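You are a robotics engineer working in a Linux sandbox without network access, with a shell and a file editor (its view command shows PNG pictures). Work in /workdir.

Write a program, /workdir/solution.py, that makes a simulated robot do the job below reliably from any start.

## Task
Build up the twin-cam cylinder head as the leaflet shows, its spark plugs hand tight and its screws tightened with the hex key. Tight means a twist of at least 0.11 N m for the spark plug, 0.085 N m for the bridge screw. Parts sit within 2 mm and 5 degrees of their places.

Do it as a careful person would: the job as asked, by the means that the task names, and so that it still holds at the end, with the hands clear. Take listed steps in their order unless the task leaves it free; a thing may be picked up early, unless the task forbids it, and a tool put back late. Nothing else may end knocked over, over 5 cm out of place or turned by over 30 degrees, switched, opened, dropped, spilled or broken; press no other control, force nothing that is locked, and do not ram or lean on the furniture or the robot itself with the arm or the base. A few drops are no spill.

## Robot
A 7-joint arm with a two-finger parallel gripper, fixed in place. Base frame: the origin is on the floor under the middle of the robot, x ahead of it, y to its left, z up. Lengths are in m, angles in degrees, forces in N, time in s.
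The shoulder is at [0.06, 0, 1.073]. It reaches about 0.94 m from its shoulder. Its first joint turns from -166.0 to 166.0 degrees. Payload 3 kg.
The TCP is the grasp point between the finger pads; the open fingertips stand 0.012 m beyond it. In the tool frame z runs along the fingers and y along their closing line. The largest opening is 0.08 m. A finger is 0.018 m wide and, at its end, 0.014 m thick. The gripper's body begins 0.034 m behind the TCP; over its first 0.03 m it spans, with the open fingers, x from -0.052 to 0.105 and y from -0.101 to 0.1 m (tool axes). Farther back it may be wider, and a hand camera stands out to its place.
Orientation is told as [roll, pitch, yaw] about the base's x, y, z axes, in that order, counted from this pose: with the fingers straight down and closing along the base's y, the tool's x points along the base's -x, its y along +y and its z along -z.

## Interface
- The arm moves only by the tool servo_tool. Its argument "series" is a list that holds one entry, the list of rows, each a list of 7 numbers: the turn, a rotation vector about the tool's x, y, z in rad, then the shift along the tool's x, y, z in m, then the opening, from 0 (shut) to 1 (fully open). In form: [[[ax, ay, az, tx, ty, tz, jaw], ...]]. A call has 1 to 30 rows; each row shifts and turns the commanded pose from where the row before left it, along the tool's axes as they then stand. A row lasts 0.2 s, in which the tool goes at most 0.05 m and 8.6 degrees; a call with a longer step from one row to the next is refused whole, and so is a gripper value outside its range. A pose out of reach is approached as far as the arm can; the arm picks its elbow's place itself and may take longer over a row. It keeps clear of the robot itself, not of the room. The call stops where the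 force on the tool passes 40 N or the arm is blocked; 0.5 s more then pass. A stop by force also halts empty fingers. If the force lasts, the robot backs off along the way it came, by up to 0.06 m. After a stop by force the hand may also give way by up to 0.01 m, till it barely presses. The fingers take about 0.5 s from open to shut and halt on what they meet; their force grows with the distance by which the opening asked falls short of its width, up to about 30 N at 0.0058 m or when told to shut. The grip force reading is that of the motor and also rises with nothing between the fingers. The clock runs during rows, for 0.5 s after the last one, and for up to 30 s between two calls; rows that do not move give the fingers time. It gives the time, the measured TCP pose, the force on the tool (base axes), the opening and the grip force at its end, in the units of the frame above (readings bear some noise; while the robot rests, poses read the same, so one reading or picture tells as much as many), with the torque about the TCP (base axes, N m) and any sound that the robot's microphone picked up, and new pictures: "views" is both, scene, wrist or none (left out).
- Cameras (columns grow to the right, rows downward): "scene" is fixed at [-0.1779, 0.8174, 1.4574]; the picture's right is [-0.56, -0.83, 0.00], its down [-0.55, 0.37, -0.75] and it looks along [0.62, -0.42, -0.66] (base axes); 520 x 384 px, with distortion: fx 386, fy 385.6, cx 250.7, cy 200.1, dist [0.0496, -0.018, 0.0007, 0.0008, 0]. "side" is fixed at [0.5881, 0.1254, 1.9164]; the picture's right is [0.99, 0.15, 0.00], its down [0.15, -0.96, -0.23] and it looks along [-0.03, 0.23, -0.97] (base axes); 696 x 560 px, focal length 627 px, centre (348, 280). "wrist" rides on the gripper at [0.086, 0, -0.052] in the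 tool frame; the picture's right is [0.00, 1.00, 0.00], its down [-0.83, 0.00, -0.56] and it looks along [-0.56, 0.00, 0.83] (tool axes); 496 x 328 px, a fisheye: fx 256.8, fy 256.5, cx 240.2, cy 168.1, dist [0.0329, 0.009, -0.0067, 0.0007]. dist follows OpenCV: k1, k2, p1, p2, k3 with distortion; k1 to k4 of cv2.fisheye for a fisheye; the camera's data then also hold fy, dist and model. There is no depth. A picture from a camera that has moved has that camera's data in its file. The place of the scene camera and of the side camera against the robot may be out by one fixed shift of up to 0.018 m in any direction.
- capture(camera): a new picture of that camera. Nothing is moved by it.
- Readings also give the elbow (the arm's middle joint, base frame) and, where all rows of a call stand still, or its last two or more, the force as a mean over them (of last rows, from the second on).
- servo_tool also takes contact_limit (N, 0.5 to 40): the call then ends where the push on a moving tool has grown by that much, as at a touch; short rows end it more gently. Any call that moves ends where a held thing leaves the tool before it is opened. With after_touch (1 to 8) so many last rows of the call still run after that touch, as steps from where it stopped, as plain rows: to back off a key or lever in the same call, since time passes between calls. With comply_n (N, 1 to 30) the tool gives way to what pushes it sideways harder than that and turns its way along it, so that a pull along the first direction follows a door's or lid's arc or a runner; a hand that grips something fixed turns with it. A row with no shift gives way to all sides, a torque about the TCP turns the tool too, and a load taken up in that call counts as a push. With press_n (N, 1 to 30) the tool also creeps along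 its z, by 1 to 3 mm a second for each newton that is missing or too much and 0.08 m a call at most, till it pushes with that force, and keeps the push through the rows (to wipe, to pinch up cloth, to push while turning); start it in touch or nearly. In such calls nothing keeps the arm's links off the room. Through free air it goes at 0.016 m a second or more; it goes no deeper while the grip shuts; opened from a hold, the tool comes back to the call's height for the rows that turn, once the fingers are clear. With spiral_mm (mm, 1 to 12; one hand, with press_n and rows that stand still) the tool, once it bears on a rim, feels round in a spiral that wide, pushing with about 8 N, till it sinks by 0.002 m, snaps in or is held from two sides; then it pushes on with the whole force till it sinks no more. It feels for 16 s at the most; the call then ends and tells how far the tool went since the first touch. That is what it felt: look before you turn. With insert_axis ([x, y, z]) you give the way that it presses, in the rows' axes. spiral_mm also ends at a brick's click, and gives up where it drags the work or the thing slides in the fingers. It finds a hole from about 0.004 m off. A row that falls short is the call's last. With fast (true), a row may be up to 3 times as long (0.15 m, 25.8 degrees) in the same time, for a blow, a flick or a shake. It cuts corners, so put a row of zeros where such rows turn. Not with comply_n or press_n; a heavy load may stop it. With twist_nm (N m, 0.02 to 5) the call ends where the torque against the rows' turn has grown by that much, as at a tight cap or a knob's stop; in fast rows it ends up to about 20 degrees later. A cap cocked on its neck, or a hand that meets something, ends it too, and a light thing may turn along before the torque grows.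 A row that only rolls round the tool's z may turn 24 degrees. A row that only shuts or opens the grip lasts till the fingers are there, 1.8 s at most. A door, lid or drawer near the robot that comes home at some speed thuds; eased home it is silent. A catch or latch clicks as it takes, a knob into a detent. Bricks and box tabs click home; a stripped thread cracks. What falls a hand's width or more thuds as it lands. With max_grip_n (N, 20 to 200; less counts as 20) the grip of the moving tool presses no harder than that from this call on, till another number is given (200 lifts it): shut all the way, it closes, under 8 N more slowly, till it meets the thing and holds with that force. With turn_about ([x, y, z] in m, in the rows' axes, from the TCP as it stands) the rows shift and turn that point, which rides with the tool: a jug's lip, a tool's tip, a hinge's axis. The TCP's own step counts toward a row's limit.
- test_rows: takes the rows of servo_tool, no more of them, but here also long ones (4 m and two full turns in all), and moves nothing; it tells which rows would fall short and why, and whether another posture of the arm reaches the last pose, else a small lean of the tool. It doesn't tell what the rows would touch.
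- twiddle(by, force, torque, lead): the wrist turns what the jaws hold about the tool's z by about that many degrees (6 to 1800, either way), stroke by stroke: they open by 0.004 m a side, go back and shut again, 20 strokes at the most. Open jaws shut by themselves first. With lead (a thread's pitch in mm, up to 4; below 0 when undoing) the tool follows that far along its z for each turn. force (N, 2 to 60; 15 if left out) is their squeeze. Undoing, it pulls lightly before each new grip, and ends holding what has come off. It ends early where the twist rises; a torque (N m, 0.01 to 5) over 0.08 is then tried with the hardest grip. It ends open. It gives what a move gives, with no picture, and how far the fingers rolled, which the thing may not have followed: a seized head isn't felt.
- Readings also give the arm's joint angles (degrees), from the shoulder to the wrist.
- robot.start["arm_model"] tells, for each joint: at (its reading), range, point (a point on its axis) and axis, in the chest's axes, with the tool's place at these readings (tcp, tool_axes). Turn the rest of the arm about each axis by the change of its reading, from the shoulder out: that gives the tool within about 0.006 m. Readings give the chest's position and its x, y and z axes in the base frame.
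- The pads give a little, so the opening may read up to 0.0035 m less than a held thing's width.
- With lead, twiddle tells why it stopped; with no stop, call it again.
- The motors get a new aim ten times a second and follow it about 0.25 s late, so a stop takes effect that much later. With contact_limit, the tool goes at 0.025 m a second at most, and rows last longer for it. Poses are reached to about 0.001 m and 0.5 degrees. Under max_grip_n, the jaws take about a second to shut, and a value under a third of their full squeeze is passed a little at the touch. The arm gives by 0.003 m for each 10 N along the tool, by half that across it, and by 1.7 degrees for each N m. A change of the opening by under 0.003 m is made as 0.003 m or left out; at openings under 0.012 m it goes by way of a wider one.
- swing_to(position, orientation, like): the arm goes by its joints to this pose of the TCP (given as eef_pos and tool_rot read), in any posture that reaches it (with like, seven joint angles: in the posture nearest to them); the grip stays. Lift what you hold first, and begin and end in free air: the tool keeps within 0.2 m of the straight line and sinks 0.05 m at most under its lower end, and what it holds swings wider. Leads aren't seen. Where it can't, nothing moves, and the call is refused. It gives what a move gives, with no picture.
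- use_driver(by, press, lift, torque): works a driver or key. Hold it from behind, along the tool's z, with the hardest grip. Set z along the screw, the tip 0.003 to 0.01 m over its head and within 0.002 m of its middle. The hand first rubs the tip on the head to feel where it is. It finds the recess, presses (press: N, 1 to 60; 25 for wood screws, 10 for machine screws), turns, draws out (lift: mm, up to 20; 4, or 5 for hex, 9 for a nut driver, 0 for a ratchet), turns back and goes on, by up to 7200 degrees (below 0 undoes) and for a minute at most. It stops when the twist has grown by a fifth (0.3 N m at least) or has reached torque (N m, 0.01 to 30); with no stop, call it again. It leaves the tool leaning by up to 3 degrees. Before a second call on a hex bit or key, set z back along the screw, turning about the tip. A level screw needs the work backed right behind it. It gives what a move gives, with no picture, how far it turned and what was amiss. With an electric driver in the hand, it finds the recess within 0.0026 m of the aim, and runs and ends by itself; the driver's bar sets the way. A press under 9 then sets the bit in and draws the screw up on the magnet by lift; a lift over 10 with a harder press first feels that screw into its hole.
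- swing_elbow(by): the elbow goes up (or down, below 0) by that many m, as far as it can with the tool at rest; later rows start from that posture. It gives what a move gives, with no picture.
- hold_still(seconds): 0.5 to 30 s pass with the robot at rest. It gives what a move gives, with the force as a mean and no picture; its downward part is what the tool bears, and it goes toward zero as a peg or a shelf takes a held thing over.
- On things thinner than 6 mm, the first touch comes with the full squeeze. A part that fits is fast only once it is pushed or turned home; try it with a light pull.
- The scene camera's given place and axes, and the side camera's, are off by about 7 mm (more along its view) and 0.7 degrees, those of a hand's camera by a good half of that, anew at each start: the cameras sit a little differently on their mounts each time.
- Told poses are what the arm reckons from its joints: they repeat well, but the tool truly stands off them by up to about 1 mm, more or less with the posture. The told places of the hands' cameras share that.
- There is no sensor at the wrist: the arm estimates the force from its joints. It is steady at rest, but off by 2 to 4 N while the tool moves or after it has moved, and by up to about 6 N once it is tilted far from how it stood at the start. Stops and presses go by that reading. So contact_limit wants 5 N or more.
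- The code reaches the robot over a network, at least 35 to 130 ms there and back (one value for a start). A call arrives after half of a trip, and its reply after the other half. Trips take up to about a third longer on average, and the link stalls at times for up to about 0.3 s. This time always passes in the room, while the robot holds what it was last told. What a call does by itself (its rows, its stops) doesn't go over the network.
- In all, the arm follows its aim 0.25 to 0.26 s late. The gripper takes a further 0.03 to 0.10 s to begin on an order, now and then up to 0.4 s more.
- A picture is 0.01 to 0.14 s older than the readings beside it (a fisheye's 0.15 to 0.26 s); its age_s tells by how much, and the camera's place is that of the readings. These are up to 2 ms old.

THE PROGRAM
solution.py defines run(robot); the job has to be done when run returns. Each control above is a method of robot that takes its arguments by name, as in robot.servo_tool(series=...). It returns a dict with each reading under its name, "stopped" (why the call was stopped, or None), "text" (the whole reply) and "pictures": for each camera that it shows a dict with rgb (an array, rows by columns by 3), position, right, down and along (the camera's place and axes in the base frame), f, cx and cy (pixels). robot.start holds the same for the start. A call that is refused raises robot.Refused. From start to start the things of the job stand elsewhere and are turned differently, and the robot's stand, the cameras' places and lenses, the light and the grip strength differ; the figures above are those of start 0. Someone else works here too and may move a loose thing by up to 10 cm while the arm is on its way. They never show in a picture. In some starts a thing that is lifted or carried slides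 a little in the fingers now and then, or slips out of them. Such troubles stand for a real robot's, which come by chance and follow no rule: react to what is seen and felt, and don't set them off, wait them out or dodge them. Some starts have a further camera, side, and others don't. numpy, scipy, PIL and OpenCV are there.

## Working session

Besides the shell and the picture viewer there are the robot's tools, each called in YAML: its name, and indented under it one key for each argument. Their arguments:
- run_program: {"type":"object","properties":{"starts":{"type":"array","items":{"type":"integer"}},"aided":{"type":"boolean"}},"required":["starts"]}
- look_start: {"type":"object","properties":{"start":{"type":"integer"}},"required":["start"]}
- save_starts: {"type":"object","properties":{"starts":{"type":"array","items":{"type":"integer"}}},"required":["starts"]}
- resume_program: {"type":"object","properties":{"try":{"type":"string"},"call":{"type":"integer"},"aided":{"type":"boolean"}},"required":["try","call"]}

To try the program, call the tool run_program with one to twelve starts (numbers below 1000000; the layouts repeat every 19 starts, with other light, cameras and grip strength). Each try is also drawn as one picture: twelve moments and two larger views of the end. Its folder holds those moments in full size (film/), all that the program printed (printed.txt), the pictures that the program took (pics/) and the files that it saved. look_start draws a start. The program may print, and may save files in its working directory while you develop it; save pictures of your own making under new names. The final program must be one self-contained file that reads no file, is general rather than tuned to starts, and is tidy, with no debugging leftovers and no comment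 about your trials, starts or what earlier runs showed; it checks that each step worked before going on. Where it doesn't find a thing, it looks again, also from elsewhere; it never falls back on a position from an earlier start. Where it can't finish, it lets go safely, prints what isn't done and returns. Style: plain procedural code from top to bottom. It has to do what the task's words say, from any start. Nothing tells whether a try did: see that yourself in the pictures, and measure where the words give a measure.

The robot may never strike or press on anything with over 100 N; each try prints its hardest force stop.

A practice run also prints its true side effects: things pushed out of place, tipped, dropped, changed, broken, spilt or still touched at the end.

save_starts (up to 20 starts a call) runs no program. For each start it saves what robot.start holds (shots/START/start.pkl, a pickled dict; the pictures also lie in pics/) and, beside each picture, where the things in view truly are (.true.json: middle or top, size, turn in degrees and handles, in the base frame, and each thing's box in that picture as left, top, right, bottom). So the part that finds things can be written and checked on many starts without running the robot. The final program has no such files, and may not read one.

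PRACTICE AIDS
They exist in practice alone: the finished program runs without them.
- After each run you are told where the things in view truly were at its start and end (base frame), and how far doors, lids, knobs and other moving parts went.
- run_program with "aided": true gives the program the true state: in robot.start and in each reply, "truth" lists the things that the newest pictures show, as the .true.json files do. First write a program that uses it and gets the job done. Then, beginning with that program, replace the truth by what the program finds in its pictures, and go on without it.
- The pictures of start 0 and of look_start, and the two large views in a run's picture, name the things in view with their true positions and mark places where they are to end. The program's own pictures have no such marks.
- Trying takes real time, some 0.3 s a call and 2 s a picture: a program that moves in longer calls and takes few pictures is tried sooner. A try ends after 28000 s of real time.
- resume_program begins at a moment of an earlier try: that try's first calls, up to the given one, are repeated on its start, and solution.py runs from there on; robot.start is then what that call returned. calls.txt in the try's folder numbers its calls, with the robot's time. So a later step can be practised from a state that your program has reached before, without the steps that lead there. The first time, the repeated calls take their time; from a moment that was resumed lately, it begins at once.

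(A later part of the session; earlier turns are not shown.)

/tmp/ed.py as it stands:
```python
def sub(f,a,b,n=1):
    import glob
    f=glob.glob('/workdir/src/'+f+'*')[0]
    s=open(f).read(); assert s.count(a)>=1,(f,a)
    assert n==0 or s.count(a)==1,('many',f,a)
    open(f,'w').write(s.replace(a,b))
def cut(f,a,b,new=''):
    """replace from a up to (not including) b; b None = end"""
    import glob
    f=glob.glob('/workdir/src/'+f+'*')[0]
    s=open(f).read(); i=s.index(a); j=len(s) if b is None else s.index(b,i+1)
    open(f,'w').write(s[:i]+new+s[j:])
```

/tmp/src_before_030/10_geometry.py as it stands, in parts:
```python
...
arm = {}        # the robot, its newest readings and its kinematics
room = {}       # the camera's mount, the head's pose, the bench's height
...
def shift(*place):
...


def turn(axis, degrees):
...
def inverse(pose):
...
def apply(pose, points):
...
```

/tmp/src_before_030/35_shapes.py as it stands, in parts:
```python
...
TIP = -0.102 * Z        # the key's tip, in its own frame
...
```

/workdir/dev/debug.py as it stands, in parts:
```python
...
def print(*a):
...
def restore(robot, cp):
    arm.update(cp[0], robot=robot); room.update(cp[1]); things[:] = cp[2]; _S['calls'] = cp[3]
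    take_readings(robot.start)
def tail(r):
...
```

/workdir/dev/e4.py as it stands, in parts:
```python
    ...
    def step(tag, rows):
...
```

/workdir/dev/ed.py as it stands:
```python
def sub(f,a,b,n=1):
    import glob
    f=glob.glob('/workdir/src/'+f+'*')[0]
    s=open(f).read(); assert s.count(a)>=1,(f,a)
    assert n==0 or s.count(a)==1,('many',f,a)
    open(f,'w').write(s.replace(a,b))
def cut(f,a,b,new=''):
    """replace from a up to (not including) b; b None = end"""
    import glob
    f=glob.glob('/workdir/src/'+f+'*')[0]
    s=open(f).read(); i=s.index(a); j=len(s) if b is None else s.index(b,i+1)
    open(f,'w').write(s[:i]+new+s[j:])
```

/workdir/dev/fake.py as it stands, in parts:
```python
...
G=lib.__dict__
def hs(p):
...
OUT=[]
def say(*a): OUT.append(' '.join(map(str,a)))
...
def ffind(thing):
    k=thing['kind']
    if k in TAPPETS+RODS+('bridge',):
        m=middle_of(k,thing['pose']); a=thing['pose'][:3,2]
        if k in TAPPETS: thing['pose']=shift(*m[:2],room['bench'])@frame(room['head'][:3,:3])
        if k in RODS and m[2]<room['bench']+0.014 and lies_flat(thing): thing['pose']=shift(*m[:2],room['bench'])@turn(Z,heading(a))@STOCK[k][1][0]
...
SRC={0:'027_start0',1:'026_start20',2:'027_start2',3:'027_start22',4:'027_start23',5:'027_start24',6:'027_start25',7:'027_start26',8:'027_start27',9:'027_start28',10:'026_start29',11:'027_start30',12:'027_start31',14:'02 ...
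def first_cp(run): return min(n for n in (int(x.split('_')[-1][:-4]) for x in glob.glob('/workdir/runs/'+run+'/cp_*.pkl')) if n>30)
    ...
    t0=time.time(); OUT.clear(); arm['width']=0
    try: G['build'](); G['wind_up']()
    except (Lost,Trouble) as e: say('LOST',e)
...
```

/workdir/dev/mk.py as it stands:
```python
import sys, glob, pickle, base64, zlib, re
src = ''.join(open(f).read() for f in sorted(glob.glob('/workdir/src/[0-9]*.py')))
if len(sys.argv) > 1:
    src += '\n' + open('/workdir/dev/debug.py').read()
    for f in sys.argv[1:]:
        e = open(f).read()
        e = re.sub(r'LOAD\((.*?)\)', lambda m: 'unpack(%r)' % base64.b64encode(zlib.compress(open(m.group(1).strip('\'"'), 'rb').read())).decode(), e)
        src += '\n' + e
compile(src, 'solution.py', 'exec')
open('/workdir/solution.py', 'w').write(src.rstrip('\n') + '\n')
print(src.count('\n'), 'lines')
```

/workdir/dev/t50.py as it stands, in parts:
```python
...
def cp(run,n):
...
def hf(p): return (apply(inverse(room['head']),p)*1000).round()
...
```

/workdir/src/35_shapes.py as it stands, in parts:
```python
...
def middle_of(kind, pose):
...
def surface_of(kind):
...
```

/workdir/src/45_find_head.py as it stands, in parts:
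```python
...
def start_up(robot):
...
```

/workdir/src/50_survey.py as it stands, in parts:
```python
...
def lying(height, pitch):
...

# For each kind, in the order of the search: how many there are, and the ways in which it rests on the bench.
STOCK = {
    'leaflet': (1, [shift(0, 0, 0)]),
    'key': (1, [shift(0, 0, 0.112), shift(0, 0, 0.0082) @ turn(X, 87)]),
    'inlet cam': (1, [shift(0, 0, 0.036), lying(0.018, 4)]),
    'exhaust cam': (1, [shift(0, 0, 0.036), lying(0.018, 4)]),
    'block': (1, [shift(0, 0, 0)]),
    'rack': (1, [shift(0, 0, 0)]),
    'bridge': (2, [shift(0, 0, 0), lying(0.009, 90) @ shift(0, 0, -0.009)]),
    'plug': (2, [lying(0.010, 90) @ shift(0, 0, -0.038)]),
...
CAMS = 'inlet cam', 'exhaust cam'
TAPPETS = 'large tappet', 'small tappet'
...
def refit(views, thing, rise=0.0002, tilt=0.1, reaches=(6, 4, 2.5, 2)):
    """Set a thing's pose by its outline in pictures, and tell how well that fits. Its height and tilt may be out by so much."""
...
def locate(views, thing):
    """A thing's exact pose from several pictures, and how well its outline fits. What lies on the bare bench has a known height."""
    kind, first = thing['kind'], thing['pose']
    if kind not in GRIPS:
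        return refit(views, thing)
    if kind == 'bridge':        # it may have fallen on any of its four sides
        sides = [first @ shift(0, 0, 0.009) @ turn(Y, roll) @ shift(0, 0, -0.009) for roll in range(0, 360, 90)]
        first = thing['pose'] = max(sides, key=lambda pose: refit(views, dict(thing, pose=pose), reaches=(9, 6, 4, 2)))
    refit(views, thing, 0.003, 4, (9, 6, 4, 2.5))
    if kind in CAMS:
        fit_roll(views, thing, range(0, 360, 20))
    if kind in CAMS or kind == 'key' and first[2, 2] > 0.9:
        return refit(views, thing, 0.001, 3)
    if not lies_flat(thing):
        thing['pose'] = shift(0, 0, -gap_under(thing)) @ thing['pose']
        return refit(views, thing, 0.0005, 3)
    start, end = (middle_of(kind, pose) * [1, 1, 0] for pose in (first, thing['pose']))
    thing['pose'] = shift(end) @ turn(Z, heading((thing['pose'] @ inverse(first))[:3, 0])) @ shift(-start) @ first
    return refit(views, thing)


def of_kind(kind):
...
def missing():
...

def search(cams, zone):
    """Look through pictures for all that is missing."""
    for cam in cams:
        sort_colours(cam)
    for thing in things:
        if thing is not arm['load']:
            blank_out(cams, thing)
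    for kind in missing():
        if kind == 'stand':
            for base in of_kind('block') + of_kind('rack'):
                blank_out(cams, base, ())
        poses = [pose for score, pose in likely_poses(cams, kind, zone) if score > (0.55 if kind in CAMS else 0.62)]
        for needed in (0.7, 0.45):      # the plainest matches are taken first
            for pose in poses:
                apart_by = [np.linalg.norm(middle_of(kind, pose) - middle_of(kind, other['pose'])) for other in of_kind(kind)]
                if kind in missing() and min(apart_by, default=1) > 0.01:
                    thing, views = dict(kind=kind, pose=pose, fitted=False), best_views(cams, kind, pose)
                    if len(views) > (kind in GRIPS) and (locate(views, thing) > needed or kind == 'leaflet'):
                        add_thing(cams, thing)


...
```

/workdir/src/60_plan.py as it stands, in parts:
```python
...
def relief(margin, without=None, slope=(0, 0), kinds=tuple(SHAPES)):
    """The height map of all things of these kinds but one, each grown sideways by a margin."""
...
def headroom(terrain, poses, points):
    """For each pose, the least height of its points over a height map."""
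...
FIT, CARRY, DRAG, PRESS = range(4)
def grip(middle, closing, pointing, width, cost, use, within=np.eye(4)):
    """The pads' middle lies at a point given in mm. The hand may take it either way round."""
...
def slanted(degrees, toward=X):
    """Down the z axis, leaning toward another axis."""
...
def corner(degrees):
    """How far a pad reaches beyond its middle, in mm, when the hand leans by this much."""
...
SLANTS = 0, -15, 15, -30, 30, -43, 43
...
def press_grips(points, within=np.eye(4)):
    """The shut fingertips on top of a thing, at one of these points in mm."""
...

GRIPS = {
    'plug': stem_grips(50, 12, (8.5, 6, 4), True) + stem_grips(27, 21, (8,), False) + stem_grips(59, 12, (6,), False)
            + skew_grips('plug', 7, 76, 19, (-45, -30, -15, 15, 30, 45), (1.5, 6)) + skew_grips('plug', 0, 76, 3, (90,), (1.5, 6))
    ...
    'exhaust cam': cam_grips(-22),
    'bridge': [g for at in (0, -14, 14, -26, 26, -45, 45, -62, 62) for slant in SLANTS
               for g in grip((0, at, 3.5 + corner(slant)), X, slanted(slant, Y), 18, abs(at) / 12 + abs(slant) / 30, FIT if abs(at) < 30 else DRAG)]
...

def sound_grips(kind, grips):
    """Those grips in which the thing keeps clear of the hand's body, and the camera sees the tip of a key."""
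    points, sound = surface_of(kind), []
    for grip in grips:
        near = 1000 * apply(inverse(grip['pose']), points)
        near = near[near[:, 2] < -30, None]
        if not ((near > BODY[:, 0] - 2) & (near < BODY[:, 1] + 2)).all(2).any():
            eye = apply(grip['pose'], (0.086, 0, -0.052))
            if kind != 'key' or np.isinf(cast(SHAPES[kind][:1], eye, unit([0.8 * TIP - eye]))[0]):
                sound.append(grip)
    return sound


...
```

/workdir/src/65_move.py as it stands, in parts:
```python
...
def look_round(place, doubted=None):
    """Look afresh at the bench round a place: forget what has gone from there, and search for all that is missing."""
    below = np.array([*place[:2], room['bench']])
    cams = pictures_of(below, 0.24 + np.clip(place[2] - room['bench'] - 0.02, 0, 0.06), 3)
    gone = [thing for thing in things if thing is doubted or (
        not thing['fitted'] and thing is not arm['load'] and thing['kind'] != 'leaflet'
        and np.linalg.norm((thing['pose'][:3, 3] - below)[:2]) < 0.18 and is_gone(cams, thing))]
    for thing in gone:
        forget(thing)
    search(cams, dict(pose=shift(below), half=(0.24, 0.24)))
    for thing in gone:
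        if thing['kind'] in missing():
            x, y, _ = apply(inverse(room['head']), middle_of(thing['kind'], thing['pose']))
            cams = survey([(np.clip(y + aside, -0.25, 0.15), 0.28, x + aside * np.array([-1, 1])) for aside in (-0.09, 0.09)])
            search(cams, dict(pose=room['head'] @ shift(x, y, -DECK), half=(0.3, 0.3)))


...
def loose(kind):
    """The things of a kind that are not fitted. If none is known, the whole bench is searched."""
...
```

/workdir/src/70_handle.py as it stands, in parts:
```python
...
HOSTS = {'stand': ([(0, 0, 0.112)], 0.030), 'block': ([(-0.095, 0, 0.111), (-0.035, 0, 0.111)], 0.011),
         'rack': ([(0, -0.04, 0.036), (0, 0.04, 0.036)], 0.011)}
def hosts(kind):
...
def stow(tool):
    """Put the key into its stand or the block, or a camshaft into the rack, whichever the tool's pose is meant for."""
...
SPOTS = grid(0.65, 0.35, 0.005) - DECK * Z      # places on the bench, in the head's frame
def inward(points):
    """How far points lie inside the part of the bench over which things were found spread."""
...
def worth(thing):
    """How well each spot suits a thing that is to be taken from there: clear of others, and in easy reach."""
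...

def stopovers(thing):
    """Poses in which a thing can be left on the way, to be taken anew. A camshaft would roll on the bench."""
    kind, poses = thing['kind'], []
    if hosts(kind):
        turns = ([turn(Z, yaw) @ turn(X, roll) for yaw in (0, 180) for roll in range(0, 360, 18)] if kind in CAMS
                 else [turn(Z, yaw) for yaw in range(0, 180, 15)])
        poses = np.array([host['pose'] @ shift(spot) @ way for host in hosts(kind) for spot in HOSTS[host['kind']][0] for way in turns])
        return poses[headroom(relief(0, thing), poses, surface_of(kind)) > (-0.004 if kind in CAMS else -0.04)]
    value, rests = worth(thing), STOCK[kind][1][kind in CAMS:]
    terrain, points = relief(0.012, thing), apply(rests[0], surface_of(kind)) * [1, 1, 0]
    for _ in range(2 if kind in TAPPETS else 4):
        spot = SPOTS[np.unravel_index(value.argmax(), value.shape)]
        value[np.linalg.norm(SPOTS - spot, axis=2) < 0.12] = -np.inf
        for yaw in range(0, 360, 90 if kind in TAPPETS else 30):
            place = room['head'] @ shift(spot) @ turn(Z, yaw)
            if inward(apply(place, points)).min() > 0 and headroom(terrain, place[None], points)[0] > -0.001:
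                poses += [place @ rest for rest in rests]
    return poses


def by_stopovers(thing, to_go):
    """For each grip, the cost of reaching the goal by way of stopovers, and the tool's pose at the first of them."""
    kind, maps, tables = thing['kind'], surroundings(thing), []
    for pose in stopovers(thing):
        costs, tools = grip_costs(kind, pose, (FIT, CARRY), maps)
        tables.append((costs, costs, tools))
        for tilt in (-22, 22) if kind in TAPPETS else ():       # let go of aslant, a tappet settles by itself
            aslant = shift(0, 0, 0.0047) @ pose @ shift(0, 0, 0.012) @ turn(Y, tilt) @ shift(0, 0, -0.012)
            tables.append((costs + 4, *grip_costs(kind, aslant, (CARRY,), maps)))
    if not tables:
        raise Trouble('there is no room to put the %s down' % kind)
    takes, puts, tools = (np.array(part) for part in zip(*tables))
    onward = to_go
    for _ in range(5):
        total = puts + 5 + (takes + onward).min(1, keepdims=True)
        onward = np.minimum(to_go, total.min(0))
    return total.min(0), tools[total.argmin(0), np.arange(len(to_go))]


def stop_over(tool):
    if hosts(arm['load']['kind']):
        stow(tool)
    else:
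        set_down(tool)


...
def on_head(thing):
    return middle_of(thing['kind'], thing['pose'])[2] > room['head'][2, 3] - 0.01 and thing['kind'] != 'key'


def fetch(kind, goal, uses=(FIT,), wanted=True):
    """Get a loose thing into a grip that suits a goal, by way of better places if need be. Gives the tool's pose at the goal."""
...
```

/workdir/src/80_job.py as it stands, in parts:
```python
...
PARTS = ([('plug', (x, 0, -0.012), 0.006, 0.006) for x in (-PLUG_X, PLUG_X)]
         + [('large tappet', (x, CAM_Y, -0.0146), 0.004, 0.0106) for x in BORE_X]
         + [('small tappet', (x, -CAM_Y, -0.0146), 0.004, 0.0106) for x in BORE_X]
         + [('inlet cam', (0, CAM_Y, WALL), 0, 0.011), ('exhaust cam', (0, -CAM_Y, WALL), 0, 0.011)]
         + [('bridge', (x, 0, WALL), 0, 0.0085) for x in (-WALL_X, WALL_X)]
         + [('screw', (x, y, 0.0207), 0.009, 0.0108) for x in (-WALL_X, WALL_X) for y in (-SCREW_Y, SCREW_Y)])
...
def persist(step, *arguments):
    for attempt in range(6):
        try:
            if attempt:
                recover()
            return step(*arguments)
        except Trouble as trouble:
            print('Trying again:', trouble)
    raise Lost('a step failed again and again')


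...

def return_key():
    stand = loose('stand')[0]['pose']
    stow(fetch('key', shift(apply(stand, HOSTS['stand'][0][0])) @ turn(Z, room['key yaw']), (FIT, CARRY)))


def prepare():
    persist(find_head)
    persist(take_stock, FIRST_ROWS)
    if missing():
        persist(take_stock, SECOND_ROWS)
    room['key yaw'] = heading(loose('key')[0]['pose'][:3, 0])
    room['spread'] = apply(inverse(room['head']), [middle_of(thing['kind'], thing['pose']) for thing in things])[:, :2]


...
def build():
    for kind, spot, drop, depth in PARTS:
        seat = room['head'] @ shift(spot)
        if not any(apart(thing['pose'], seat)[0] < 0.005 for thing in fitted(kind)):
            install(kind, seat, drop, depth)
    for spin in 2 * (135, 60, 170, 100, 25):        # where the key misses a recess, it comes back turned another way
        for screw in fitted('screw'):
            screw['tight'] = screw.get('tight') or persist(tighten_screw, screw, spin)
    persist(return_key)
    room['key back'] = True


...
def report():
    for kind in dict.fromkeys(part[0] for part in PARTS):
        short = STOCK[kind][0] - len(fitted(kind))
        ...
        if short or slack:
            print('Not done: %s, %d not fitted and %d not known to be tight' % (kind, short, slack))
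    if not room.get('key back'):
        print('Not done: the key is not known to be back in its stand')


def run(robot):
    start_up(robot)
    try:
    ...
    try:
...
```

View /tmp/a.png

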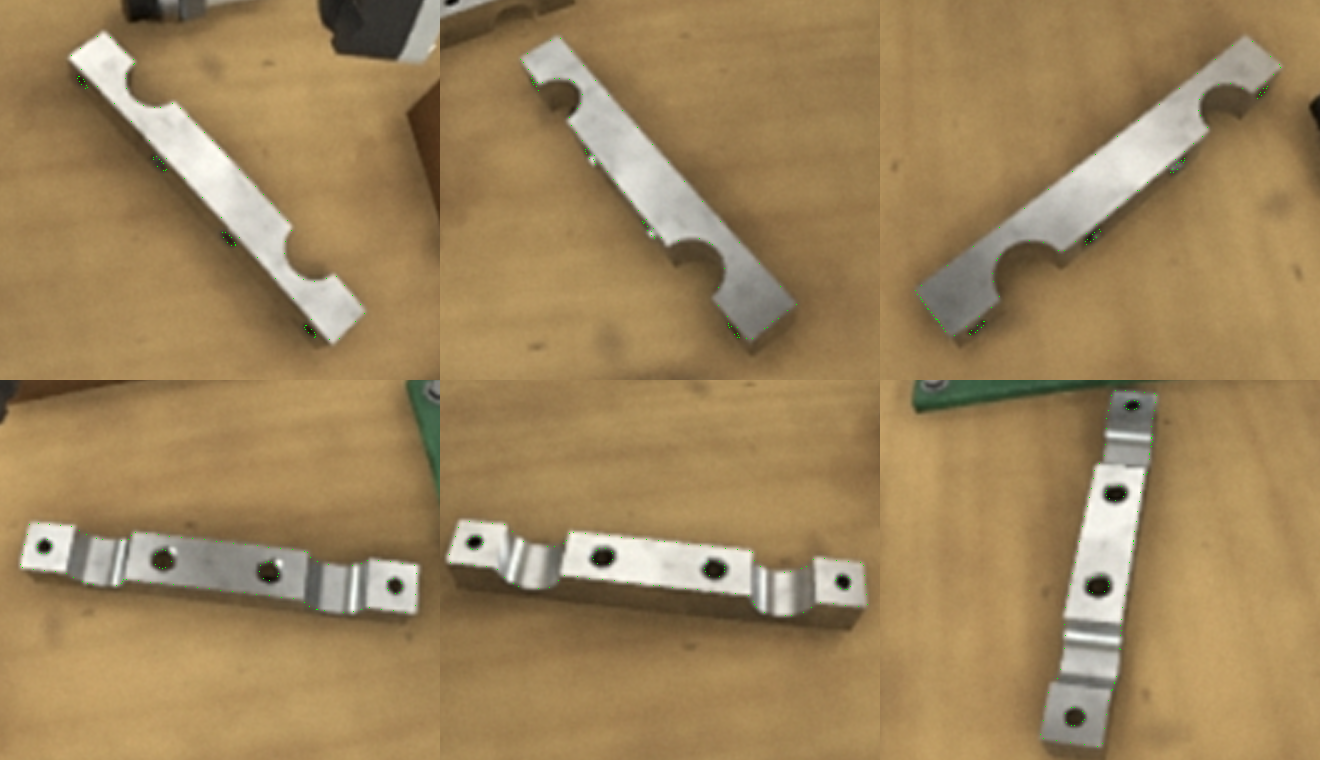

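```bash
cd /workdir/dev; export OMP_NUM_THREADS=1; python3 - <<'E'
from ed import *
sub('50',"""    if kind == 'bridge':        # it may have fallen on any of its four sides
        sides = [first @ shift(0, 0, 0.009) @ turn(Y, roll) @ shift(0, 0, -0.009) for roll in range(0, 360, 90)]
        first = thing['pose'] = max(sides, key=lambda pose: refit(views, dict(thing, pose=pose), reaches=(9, 6, 4, 2)))
""","""    if kind == 'bridge' and abs(first[2, 1]) < 0.5:
        first = thing['pose'] = max(first @ SIDES, key=lambda pose: refit(views, dict(thing, pose=pose), reaches=(9, 6, 4, 2)))
""")
sub('50',"""# For each kind, in the order""","""# A bridge may fall on any of its four sides; it is turned over by way of standing on end.
SIDES = np.array([lying(0.009, roll) @ shift(0, 0, -0.009) for roll in range(0, 360, 90)])
ON_END = shift(0, 0, 0.072) @ turn(X, 90) @ shift(0, 0, -0.009)

# For each kind, in the order""")
sub('50',"(2, [shift(0, 0, 0), lying(0.009, 90) @ shift(0, 0, -0.009)])","(2, list(SIDES[:2]))")
sub('50','''def search(cams, zone):
    """Look through pictures for all that is missing."""''','''def search(cams, zone, guesses=()):
    """Look through pictures for all that is missing. Guesses are things that may still be where they were."""''')
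sub('50',"""        for needed in (0.7, 0.45):""","""        poses += [thing['pose'] for thing in guesses if thing['kind'] == kind]
        for needed in (0.7, 0.45):""")
sub('65',"""    search(cams, dict(pose=shift(below), half=(0.24, 0.24)))
""","""    tall = [thing for thing in gone if middle_of(thing['kind'], thing['pose'])[2] > room['bench'] + 0.05]
    search(cams, dict(pose=shift(below), half=(0.24, 0.24)), tall)
""")
cut('60',"    'bridge': [g for at","def sound_grips","""    'bridge': [g for n, side in enumerate(SIDES) for g in bridge_grips(side, CARRY if n else FIT)],
    'key': key_grips(),
}


""")
sub('60',"GRIPS = {\n    'plug'",'''def bridge_grips(side, use):
    return ([g for at in (0, -14, 14, -26, 26, -45, 45, -62, 62) for slant in SLANTS
             for g in grip((0, at, 3.5 + corner(slant)), X, slanted(slant, Y), 18, abs(at) / 12 + abs(slant) / 30,
                           use if abs(at) < 30 else DRAG, side)]
            + press_grips([(0, at, 18) for at in (0, -45, 45)], side))


def key_grips():
    """Grips across the handle, on its ends, by which a key that has fallen is set upright, and for moving it as it lies."""
    flat, steep = inverse(STOCK['key'][1][1]), SLANTS + (-53, 53)
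    return ([g for slant in steep for g in grip((0, 0, -3 if slant else 0), Y, slanted(slant), 16.5, 0, CARRY if slant else FIT)]
            + [g for slant in steep for g in grip((0, 0, 0), X, slanted(slant, Y), 73.5, 1, CARRY)]
            + [g for slant in (-55, -45, 45, 55) for g in grip((0, -5.7 * np.sign(slant), 0), X, slanted(slant, Y), 73.5, 3, CARRY)]
            + [g for x in (-22, 22) for slant in SLANTS for g in grip((x, 0, 1.5 + corner(slant)), Y, slanted(slant), 19.4, 3, CARRY, flat)]
            + [g for slant in (0, -15, 15) for g in grip((0, 23, 1.5 + corner(slant)), X, slanted(slant, Y), 14, 3, CARRY, flat)]
            + [g for y in (45, 70, 90) for slant in SLANTS for g in grip((0, y, 1 + corner(slant)), X, slanted(slant, Y), 6, 4, DRAG, flat)]
            + press_grips([(x, 0, 16.4) for x in (0, -22, 22)], flat))


GRIPS = {
    'plug\'''')
sub('60',"""            if kind != 'key' or np.isinf(""","""            if kind != 'key' or grip['pose'][2, 2] > -0.5 or np.isinf(""")
sub('60',"and the camera sees the tip of a key.","and the camera sees the tip of an upright key.")
cut('70',"def stopovers(thing)","def by_stopovers",'''def safe_rests(thing):
    """The ways in which a thing may be left on the bench. A camshaft would roll away."""
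    kind, fallen = thing['kind'], thing['pose'][2, 2] < 0.5
    rests = STOCK[kind][1]
    if kind in CAMS or kind == 'key':
        return rests[1:] if kind == 'key' and fallen else []
    if kind == 'bridge' and fallen:
        return [*SIDES[:3], ON_END]
    return rests if kind in TAPPETS else rests[:1]


def stopovers(thing):
    """Poses in which a thing can be left on the way, to be taken anew."""
    kind, rests, poses = thing['kind'], safe_rests(thing), []
    if hosts(kind):
        turns = ([turn(Z, yaw) @ turn(X, roll) for yaw in (0, 180) for roll in range(0, 360, 18)] if kind in CAMS
                 else [turn(Z, yaw) for yaw in range(0, 180, 15)])
        held = np.array([host['pose'] @ shift(spot) @ way for host in hosts(kind) for spot in HOSTS[host['kind']][0] for way in turns])
        poses += list(held[headroom(relief(0, thing), held, surface_of(kind)) > (-0.004 if kind in CAMS else -0.04)])
    if rests:
        value, terrain, points = worth(thing), relief(0.012, thing), apply(rests[0], surface_of(kind)) * [1, 1, 0]
        for _ in range(2 if kind in TAPPETS else 4):
            spot = SPOTS[np.unravel_index(value.argmax(), value.shape)]
            value[np.linalg.norm(SPOTS - spot, axis=2) < 0.12] = -np.inf
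            for yaw in range(0, 360, 90 if kind in TAPPETS else 30):
                place = room['head'] @ shift(spot) @ turn(Z, yaw)
                if inward(apply(place, points)).min() > 0 and headroom(terrain, place[None], points)[0] > -0.001:
                    poses += [place @ rest for rest in rests]
    return poses


''')
sub('70',"""    if hosts(arm['load']['kind']):
        stow(tool)""","""    kind = arm['load']['kind']
    if kind in CAMS or kind == 'key' and (tool @ inverse(arm['grip']['pose']))[2, 2] > 0.5:
        stow(tool)""")
sub('70',"""    return middle_of(thing['kind'], thing['pose'])[2] > room['head'][2, 3] - 0.01 and thing['kind'] != 'key'
""","""    x, y, z = apply(inverse(room['head']), middle_of(thing['kind'], thing['pose']))
    return abs(x) < 0.13 and abs(y) < 0.1 and z > -0.01
""")
cut('80',"def return_key","def prepare",'''def key_is_home():
    return any(key is not arm['load'] and np.linalg.norm(key['pose'][:3, 3] - apply(stand['pose'], HOSTS['stand'][0][0])) < 0.008
               and abs(key['pose'][:3, 0] @ turn(Z, room['key yaw'])[:3, 0]) > 0.9
               for key in of_kind('key') for stand in of_kind('stand'))


def return_key():
    if not key_is_home():
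        stand = loose('stand')[0]['pose']
        stow(fetch('key', shift(apply(stand, HOSTS['stand'][0][0])) @ turn(Z, room['key yaw']), (FIT, CARRY)))


''')
sub('80',"""    persist(return_key)
    room['key back'] = True
""","")
sub('80',"if not room.get('key back'):","if 'key yaw' not in room or not key_is_home():")
cut('80',"def run(robot)",None,'''def attempt(step, *arguments):
    """Whether a step could be carried through."""
    try:
        step(*arguments)
        return True
    except (Lost, Trouble) as reason:
        print('Stopped:', reason)
        return False


def run(robot):
    start_up(robot)
    if attempt(prepare):
        attempt(build)
        attempt(persist, return_key)
    if not attempt(persist, wind_up) and arm['load']:
        attempt(lower, shift(0, 0, room['bench'] - arm['pose'][2, 3]) @ arm['pose'])
        attempt(let_go)
    report()
''')
sub('80',"    for attempt in range(6):\n        try:\n            if attempt:","    for tries in range(6):\n        try:\n            if tries:")
E
cat t50.py | head -40; python3 - <<'E'
from lib import *
for k in GRIPS: print(k,len(GRIPS[k]),np.bincount([g['use'] for g in GRIPS[k]]))
print(apply(STOCK['key'][1][1],TIP), [ (g['pose'][:3,2].round(2),g['use']) for g in GRIPS['key'][:8:2]])
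E
```

```text
from lib import *
import time
def cp(run,n):
    d='/workdir/runs/'+run; f=max((int(x.split('_')[-1][:-4]),x) for x in glob.glob(d+'/cp_*.pkl') if int(x.split('_')[-1][:-4])<=n)[1]
    a,r,t,_=pickle.load(open(f,'rb')); arm.update(a); room.clear(); room.update(r); things[:]=t; arm['failed']=[]
    if room['spread'].shape[1]==3:
        t0=pickle.load(open(min((int(x.split('_')[-1][:-4]),x) for x in glob.glob(d+'/cp_*.pkl') if int(x.split('_')[-1][:-4])>30)[1],'rb'))[2]
        room['spread']=apply(inverse(room['head']),[middle_of(x['kind'],x['pose']) for x in t0])[:,:2]
def hf(p): return (apply(inverse(room['head']),p)*1000).round()
def near(kind,p): return min([t for t in of_kind(kind) if not t['fitted']],key=lambda t:np.linalg.norm(hf(middle_of(kind,t['pose']))[:2]-p))
KG=[g for g in GRIPS['key'] if g['width']<0.02]
def sim(t,grips):
    kind=t['kind']
    for i in range(14):
        t0=time.time()
        c=best_pick([t],np.zeros(len(GRIPS[kind])))['cost']; m=hf(middle_of(kind,t['pose']))
        if c<14: print('  ok',m,round(c)); return
        d=plan_drag(t)
        if np.isfinite(d['gain']): print('  drag',m,round(c,0),round(d['gain'],2),d['grip']['use'],(room['head'][:3,:3].T@d['step'][:3,3]*1000).round(),round(time.time()-t0)); t['pose']=d['step']@t['pose']; continue
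        for g in grips:
            held=inverse(g['pose']); p=plan_stroke(t,held)
            if 'tools' in p: break
        else: print('  STUCK',m,round(time.time()-t0)); return
        print('  stroke',m,round(p['gain'],2),'slant %.0f'%np.degrees(np.arcsin(held[0,2])),[hf(apply(e@held,TIP)).tolist() for e in p['tools']],(room['head'][:3,:3].T@(p['tools'][0]@held)[:3,2]).round(2),round(time.time()-t0),flush=True)
        e=p['ends']; mid=middle_of(kind,t['pose'])
        t['pose']=p['step']@shift(mid)@turn(Z,heading(e[1,1]-e[1,0])-heading(e[0,1]-e[0,0]))@shift(-mid)@t['pose']
if __name__=='__main__':
  print([round(np.degrees(np.arcsin(inverse(g['pose'])[0,2]))) for g in KG])
  for run,ns,p in (('027_start0',(60,490),(102,123)),('027_start2',(60,736),(58,101)),('027_start2',(736,),(374,82)),('027_start25',(60,612),(72,-85))):
    for n in ns:
        cp(run,n); print(run,n); t=near('screw',p)
        if run=='027_start25': t['pose']=shift(room['head'][:3,:3]@[0.001,-0.001,0.0038])@t['pose']
        sim(t,KG)
plug 780 [ 12 264   0 504]
screw 524 [ 12 344   0 168]
large tappet 52 [10 34  0  8]
small tappet 52 [10 34  0  8]
inlet cam 1794 [891  18 885]
exhaust cam 1794 [892  18 884]
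bridge 2402 [  58  176  176 1992]
key 580 [  2  62  36 480]
[0.         0.10186021 0.00286173] [(array([ 0.,  0., -1.]), 0), (array([-0.26,  0.  , -0.97]), 1), (array([-0.5 ,  0.  , -0.87]), 1), (array([-0.68,  0.  , -0.73]), 1)]
```

```bash
cd /workdir/dev; export OMP_NUM_THREADS=1 OPENBLAS_NUM_THREADS=1; sed -i "s/things\[:\]=t; arm\['failed'\]=\[\]/things[:]=t; arm['failed']=[]; arm['blocked']=[]/" t50.py; sed -i "s/    arm.update(a); room.clear()/    arm.update(a); arm.setdefault('blocked',[]); room.clear()/" lib.py; sed -i "s/    take_readings(robot.start)/    take_readings(robot.start); arm.setdefault('blocked', [])/" debug.py
sed -i "s/    if k in TAPPETS+RODS+('bridge',):/    if k in TAPPETS+RODS:/; s/try: G\['build'\](); G\['wind_up'\]()/try: G['build'](); G['return_key'](); G['wind_up'](); G['report']()/" fake.py
cat > t71.py <<'E'
# dropped things at random places: can the planner get them back?
from fake import *
rng=np.random.default_rng(int(sys.argv[2])); kind=sys.argv[1]
for trial in range(int(sys.argv[3])):
    l=rng.choice(sorted(SRC)); run=SRC[l]; cp(run,first_cp(run)); arm['width']=0; arm['load']=None
    for k,spot,drop,depth in PARTS:
        if k==kind: break
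        t=[x for x in of_kind(k) if not x['fitted']][0]; t.update(pose=room['head']@shift(spot),fitted=True)
    t=of_kind(kind)[0]; home=middle_of(kind,t['pose'])
    rests={'key':STOCK['key'][1][1:],'bridge':list(SIDES[1:]),'screw':STOCK['screw'][1][1:],'inlet cam':STOCK['inlet cam'][1][1:],'exhaust cam':STOCK['inlet cam'][1][1:]}[kind]
    terr=relief(0.001,t)
    while True:
        f=rng.uniform(0,0.7); p=(home*(1-f)+f*room['head'][:3,3])[:2]+rng.normal(0,0.05,2)
        pose=shift(*p,room['bench'])@turn(Z,rng.uniform(0,360))@rests[rng.integers(len(rests))]
        if headroom(terr,pose[None],surface_of(kind))[0]>-0.002 and inward(middle_of(kind,pose))>-0.02: break
    t['pose']=pose; OUT.clear(); t0=time.time()
    try:
        if kind=='key': G['hold_key'](of_kind('screw')[0])
        else:
            for o in of_kind(kind)[1:]: o['fitted']=True
            G['install'](kind,room['head']@shift(spot),drop,depth)
    except (Lost,Trouble) as e: say('LOST',e)
    print('L%d'%l,hf(middle_of(kind,pose))[:2],hs(pose),round(time.time()-t0),'s:',' '.join(OUT),flush=True)
E
(timeout 560 python3 t71.py key 1 20 > /tmp/o1 2>&1 &  timeout 560 python3 t71.py bridge 1 14 > /tmp/o2 2>&1; wait); cut -c1-260 /tmp/o1 /tmp/o2
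```

```text
L8 [155. -56.] (172,-13,-73|0.4 0.9 0.1) 9 s: key~ down [-295. -173.] key~ stow key
L9 [293.  40.] (249,26,-73|-1.0 -0.3 0.1) 9 s: key~ down [-402. -155.] key~ stow key
L1 [236.  53.] (212,13,-73|-0.5 -0.9 0.1) 9 s: key~ down [-325.  -88.] key~ stow key
L0 [403.  -8.] (365,-34,-73|-0.8 -0.6 0.1) 10 s: (1s) DRAG3 key [403.  -8.] [ 35. -49.] 25 key~ stow key
L5 [255.  37.] (300,34,-73|1.0 -0.1 0.1) 9 s: key~ down [-312. -145.] key~ stow key
L10 [392. -30.] (434,-12,-73|0.9 0.4 0.1) 9 s: key~ down [-390. -151.] key~ stow key
L8 [152. -57.] (179,-20,-73|0.6 0.8 0.1) 6 s: key~ stow key
L12 [325.  74.] (305,32,-73|-0.4 -0.9 0.1) 6 s: key~ stow key
L18 [141.  95.] (181,72,-73|0.9 -0.5 0.1) 6 s: key~ stow key
L18 [183.  -8.] (184,37,-73|0.0 1.0 0.1) 9 s: key~ down [291. -26.] key~ stow key
L12 [291.  76.] (276,32,-73|-0.3 -1.0 0.1) 6 s: key~ stow key
L14 [183.  51.] (213,16,-73|0.7 -0.7 0.1) 6 s: key~ stow key
L6 [210.  -5.] (255,-3,-73|1.0 0.0 0.1) 10 s: key~ down [-405. -122.] key~ stow key
L12 [283. -11.] (261,28,-73|-0.5 0.9 0.1) 6 s: swing_elbow key~ stow key
L4 [240.   8.] (266,-29,-73|0.6 -0.8 0.1) 10 s: key~ down [-370.  -94.] key~ stow key
L11 [238.  18.] (193,25,-73|-1.0 0.2 0.1) 10 s: key~ down [-390. -172.] key~ stow key
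L6 [215. -26.] (260,-19,-73|1.0 0.1 0.1) 11 s: key~ down [-405. -122.] key~ stow key
L17 [183.  50.] (174,4,-73|-0.2 -1.0 0.1) 9 s: key~ down [252.  84.] key~ stow key
L15 [285.  57.] (252,24,-73|-0.7 -0.7 0.1) 10 s: key~ down [-395. -123.] key~ stow key
L2 [262. -37.] (225,-9,-73|-0.8 0.6 0.1) 10 s: key~ down [-395. -116.] key~ stow key
L8 [ 87. 149.] (90,140,-72|-0.4 0.9 -0.0) 27 s: (4s) DRAG3 bridge [ 87. 149.] [37. 16.] 50 swing_elbow (3s) DRAG3 bridge [123. 165.] [106. -41.] 36 bri~ down [-315. -134.] bri~ down [-210. -193.] bri
L3 [257. -34.] (256,-33,-63|-0.0 0.0 -1.0) 8 s: bri~ down [-356. -125.] bri
L2 [235.  -6.] (226,-2,-73|0.9 -0.3 0.0) 9 s: bri~ down [-365. -102.] bri
L14 [ 430. -174.] (430,-173,-63|-0.0 -0.0 -1.0) 14 s: bri~ down [419. 230.] bri
L3 [313.   8.] (320,2,-73|-0.8 0.5 0.0) 8 s: bri~ down [-356. -125.] bri
L18 [  83. -169.] (90,-171,-73|-0.9 0.4 0.0) 9 s: bri~ down [-325. -120.] bri~ down [-320. -112.] bri
L11 [198.  -1.] (198,-9,-72|-0.1 1.0 -0.0) 5 s: bri~ down [-320. -106.] bri
L17 [202.  60.] (202,60,-63|-0.0 -0.0 -1.0) 9 s: bri~ down [-324. -135.] bri
L15 [  75. -159.] (75,-159,-63|-0.0 0.0 -1.0) 20 s: (4s) DRAG3 bridge [  75. -159.] [-55. -25.] 27 bri~ down [-414. -155.] bri
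L2 [192. -36.] (191,-36,-63|0.0 0.0 -1.0) 9 s: bri~ down [-351. -110.] bri
L5 [365. -45.] (365,-54,-72|-0.0 1.0 -0.0) 7 s: bri~ down [-310. -144.] bri
L7 [ 13. 153.] (13,162,-73|-0.0 -1.0 0.0) 23 s: (3s) DRAG3 bridge [ 13. 153.] [140.  -2.] 51 bri~ down [-300.  -96.] bri
L3 [274.  12.] (283,12,-72|-1.0 -0.1 -0.0) 9 s: bri~ down [-356. -125.] bri
L3 [198. -36.] (199,-44,-72|-0.2 1.0 -0.0) 9 s: bri~ down [-365. -116.] bri
```

```bash
cd /workdir/dev; export OMP_NUM_THREADS=1 OPENBLAS_NUM_THREADS=1; (python3 fake.py 4 0 1 2 3 5 6 7 8 > /tmp/o1 2>&1 &  python3 fake.py 9 10 11 12 13 14 15 16 17 18 > /tmp/o2 2>&1; wait); sed 's/plu plu//; s/\(lar \)\{2,\}/L /g; s/\(sma \)\{2,\}/S /g; s/down \[[^]]*\]/d/g; s/  */ /g' /tmp/o1 /tmp/o2 | cut -c1-520
```

```text
Still running in the background as job /tmp/bash_jobs.1000/ca662acf9721 (pid 10558).
```

```bash
cat /tmp/bash_jobs.1000/ca662acf9721/stdout
```

```text
4 109 s: plu~ d plu (7s) DRAG3 plug [460. -42.] [-31. 9.] 35 plu~ d plu L S inl~ stow inl exh bri (5s) DRAG3 bridge [241. 35.] [12. 59.] 11 bri scr~ d scr scr~ d scr scr~ d scr (4s) DRAG3 screw [124. 11.] [ 30. -34.] 14 scr key stow
0 95 s: ~ d plu L S inl exh bri (3s) DRAG3 bridge [442. -43.] [-159. -13.] 13 bri scr scr scr~ d scr (1s) RAKE screw [array([102., 124.])] key~ stow key s0.06 s0.08 s0.12 s0.10 stow scr~ d scr key stow key~ stow
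1 81 s: plu~ d plu swing_elbow plu~ d plu L S inl exh bri bri scr scr~ d scr scr~ d scr scr~ d scr key~ stow key stow key~ stow
2 176 s: plu~ d ~ d plu L S inl exh bri bri scr ASLANT scr (0s) (1s) RAKE screw [array([ 58., 101.]), array([374., 81.])] key s0.09 stow scr~ d scr (0s) RAKE screw [array([ 58., 101.])] key s0.08 s0.13 s0.11 s0.07 stow scr~ d scr key stow
3 82 s: plu (6s) DRAG3 plug [ 40. -115.] [ 57. -19.] 20 plu~ d plu L S inl stow inl exh bri bri scr scr~ d scr scr~ d scr scr~ d scr key stow
5 87 s: plu~ d ~ d plu L S inl stow inl exh bri bri scr~ d scr scr~ d scr scr~ d scr (1s) DRAG3 screw [-146. -25.] [-10. 11.] 37 scr~ d scr key stow
6 92 s: ~ d plu L S (1s) DRAG2 inlet cam [ 25. 160.] [140. 7.] 65 inl stow inl stow inl exh bri bri scr scr scr~ d scr (0s) RAKE screw [array([ 74., -86.])] key s1.12 stow scr~ d scr key stow
7 66 s: plu~ d ~ d plu L S inl exh (1s) (3s) DRAG3 bridge [160. -24.] [75. 26.] 11 bri (1s) DRAG3 bridge [ -4. 147.] [158. -27.] 13 bri swing_elbow scr scr scr~ d scr scr~ d scr key stow
8 117 s: plu~ d ~ d plu L S inl stow inl stow inl stow inl stow inl exh (3s) (3s) DRAG3 bridge [188. -12.] [36. 44.] 15 bri (3s) DRAG3 bridge [116. 151.] [ 41. -39.] 39 bri scr scr scr~ d scr (0s) RAKE screw [array([ 82., 100.])] key s0.33 s0.16 stow scr~ d scr key stow
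9 87 s: ~ d plu L lar~ d lar S (1s) DRAG2 inlet cam [-162. -42.] [ -10. -140.] 33 inl~ stow inl exh bri (5s) DRAG3 bridge [171. 22.] [59. 10.] 10 bri scr scr scr~ d scr scr~ d scr key~ stow key stow key~ stow
10 57 s: L S inl exh bri bri scr scr scr~ d scr scr~ d scr key~ stow key stow key~ stow
11 82 s: plu~ d ~ d plu L S inl exh (5s) (7s) DRAG3 bridge [286. 101.] [-34. -72.] 10 bri (8s) DRAG3 bridge [175. 73.] [ 53. -18.] 10 bri scr scr scr~ d scr scr~ d scr key stow
12 80 s: ~ d plu L S inl exh bri (4s) DRAG3 bridge [ 88. 131.] [ 95. -32.] 11 bri scr swing_elbow scr scr~ d scr scr~ d scr key~ stow key stow key~ stow
13 58 s: L S inl exh bri bri scr scr scr~ d scr (1s) DRAG3 screw [ -8. 102.] [-1. 32.] 22 scr~ d scr key stow
14 80 s: plu~ d ~ d plu L S inl stow inl exh bri bri scr scr~ d scr scr~ d scr scr~ d scr key stow
15 72 s: ~ d plu L S inl exh bri (5s) DRAG3 bridge [ 45. -162.] [ 8. -39.] 10 bri scr scr scr~ d scr swing_elbow scr~ d scr key~ stow key stow key~ stow
16 80 s: swing_elbow plu~ d ~ d plu L S inl exh bri (3s) DRAG3 bridge [153. 135.] [ 0. -20.] 17 bri scr scr scr~ d scr (6s) DRAG3 screw [ -91. -104.] [ 21. -43.] 14 scr key~ stow key stow key~ stow
17 50 s: plu~ d ~ d plu L S inl exh bri bri swing_elbow scr scr scr scr~ d scr key stow
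18 56 s: L lar~ d lar S inl exh bri d bri (5s) DRAG3 bridge [181. 34.] [60. -2.] 12 bri scr scr scr scr~ d scr key~ stow key stow key~ stow
```

```bash
cd /workdir; python3 dev/mk.py dev/none.py; python3 -m py_compile solution.py && wc -l solution.py
```

```text
2292 lines
2290 solution.py
```

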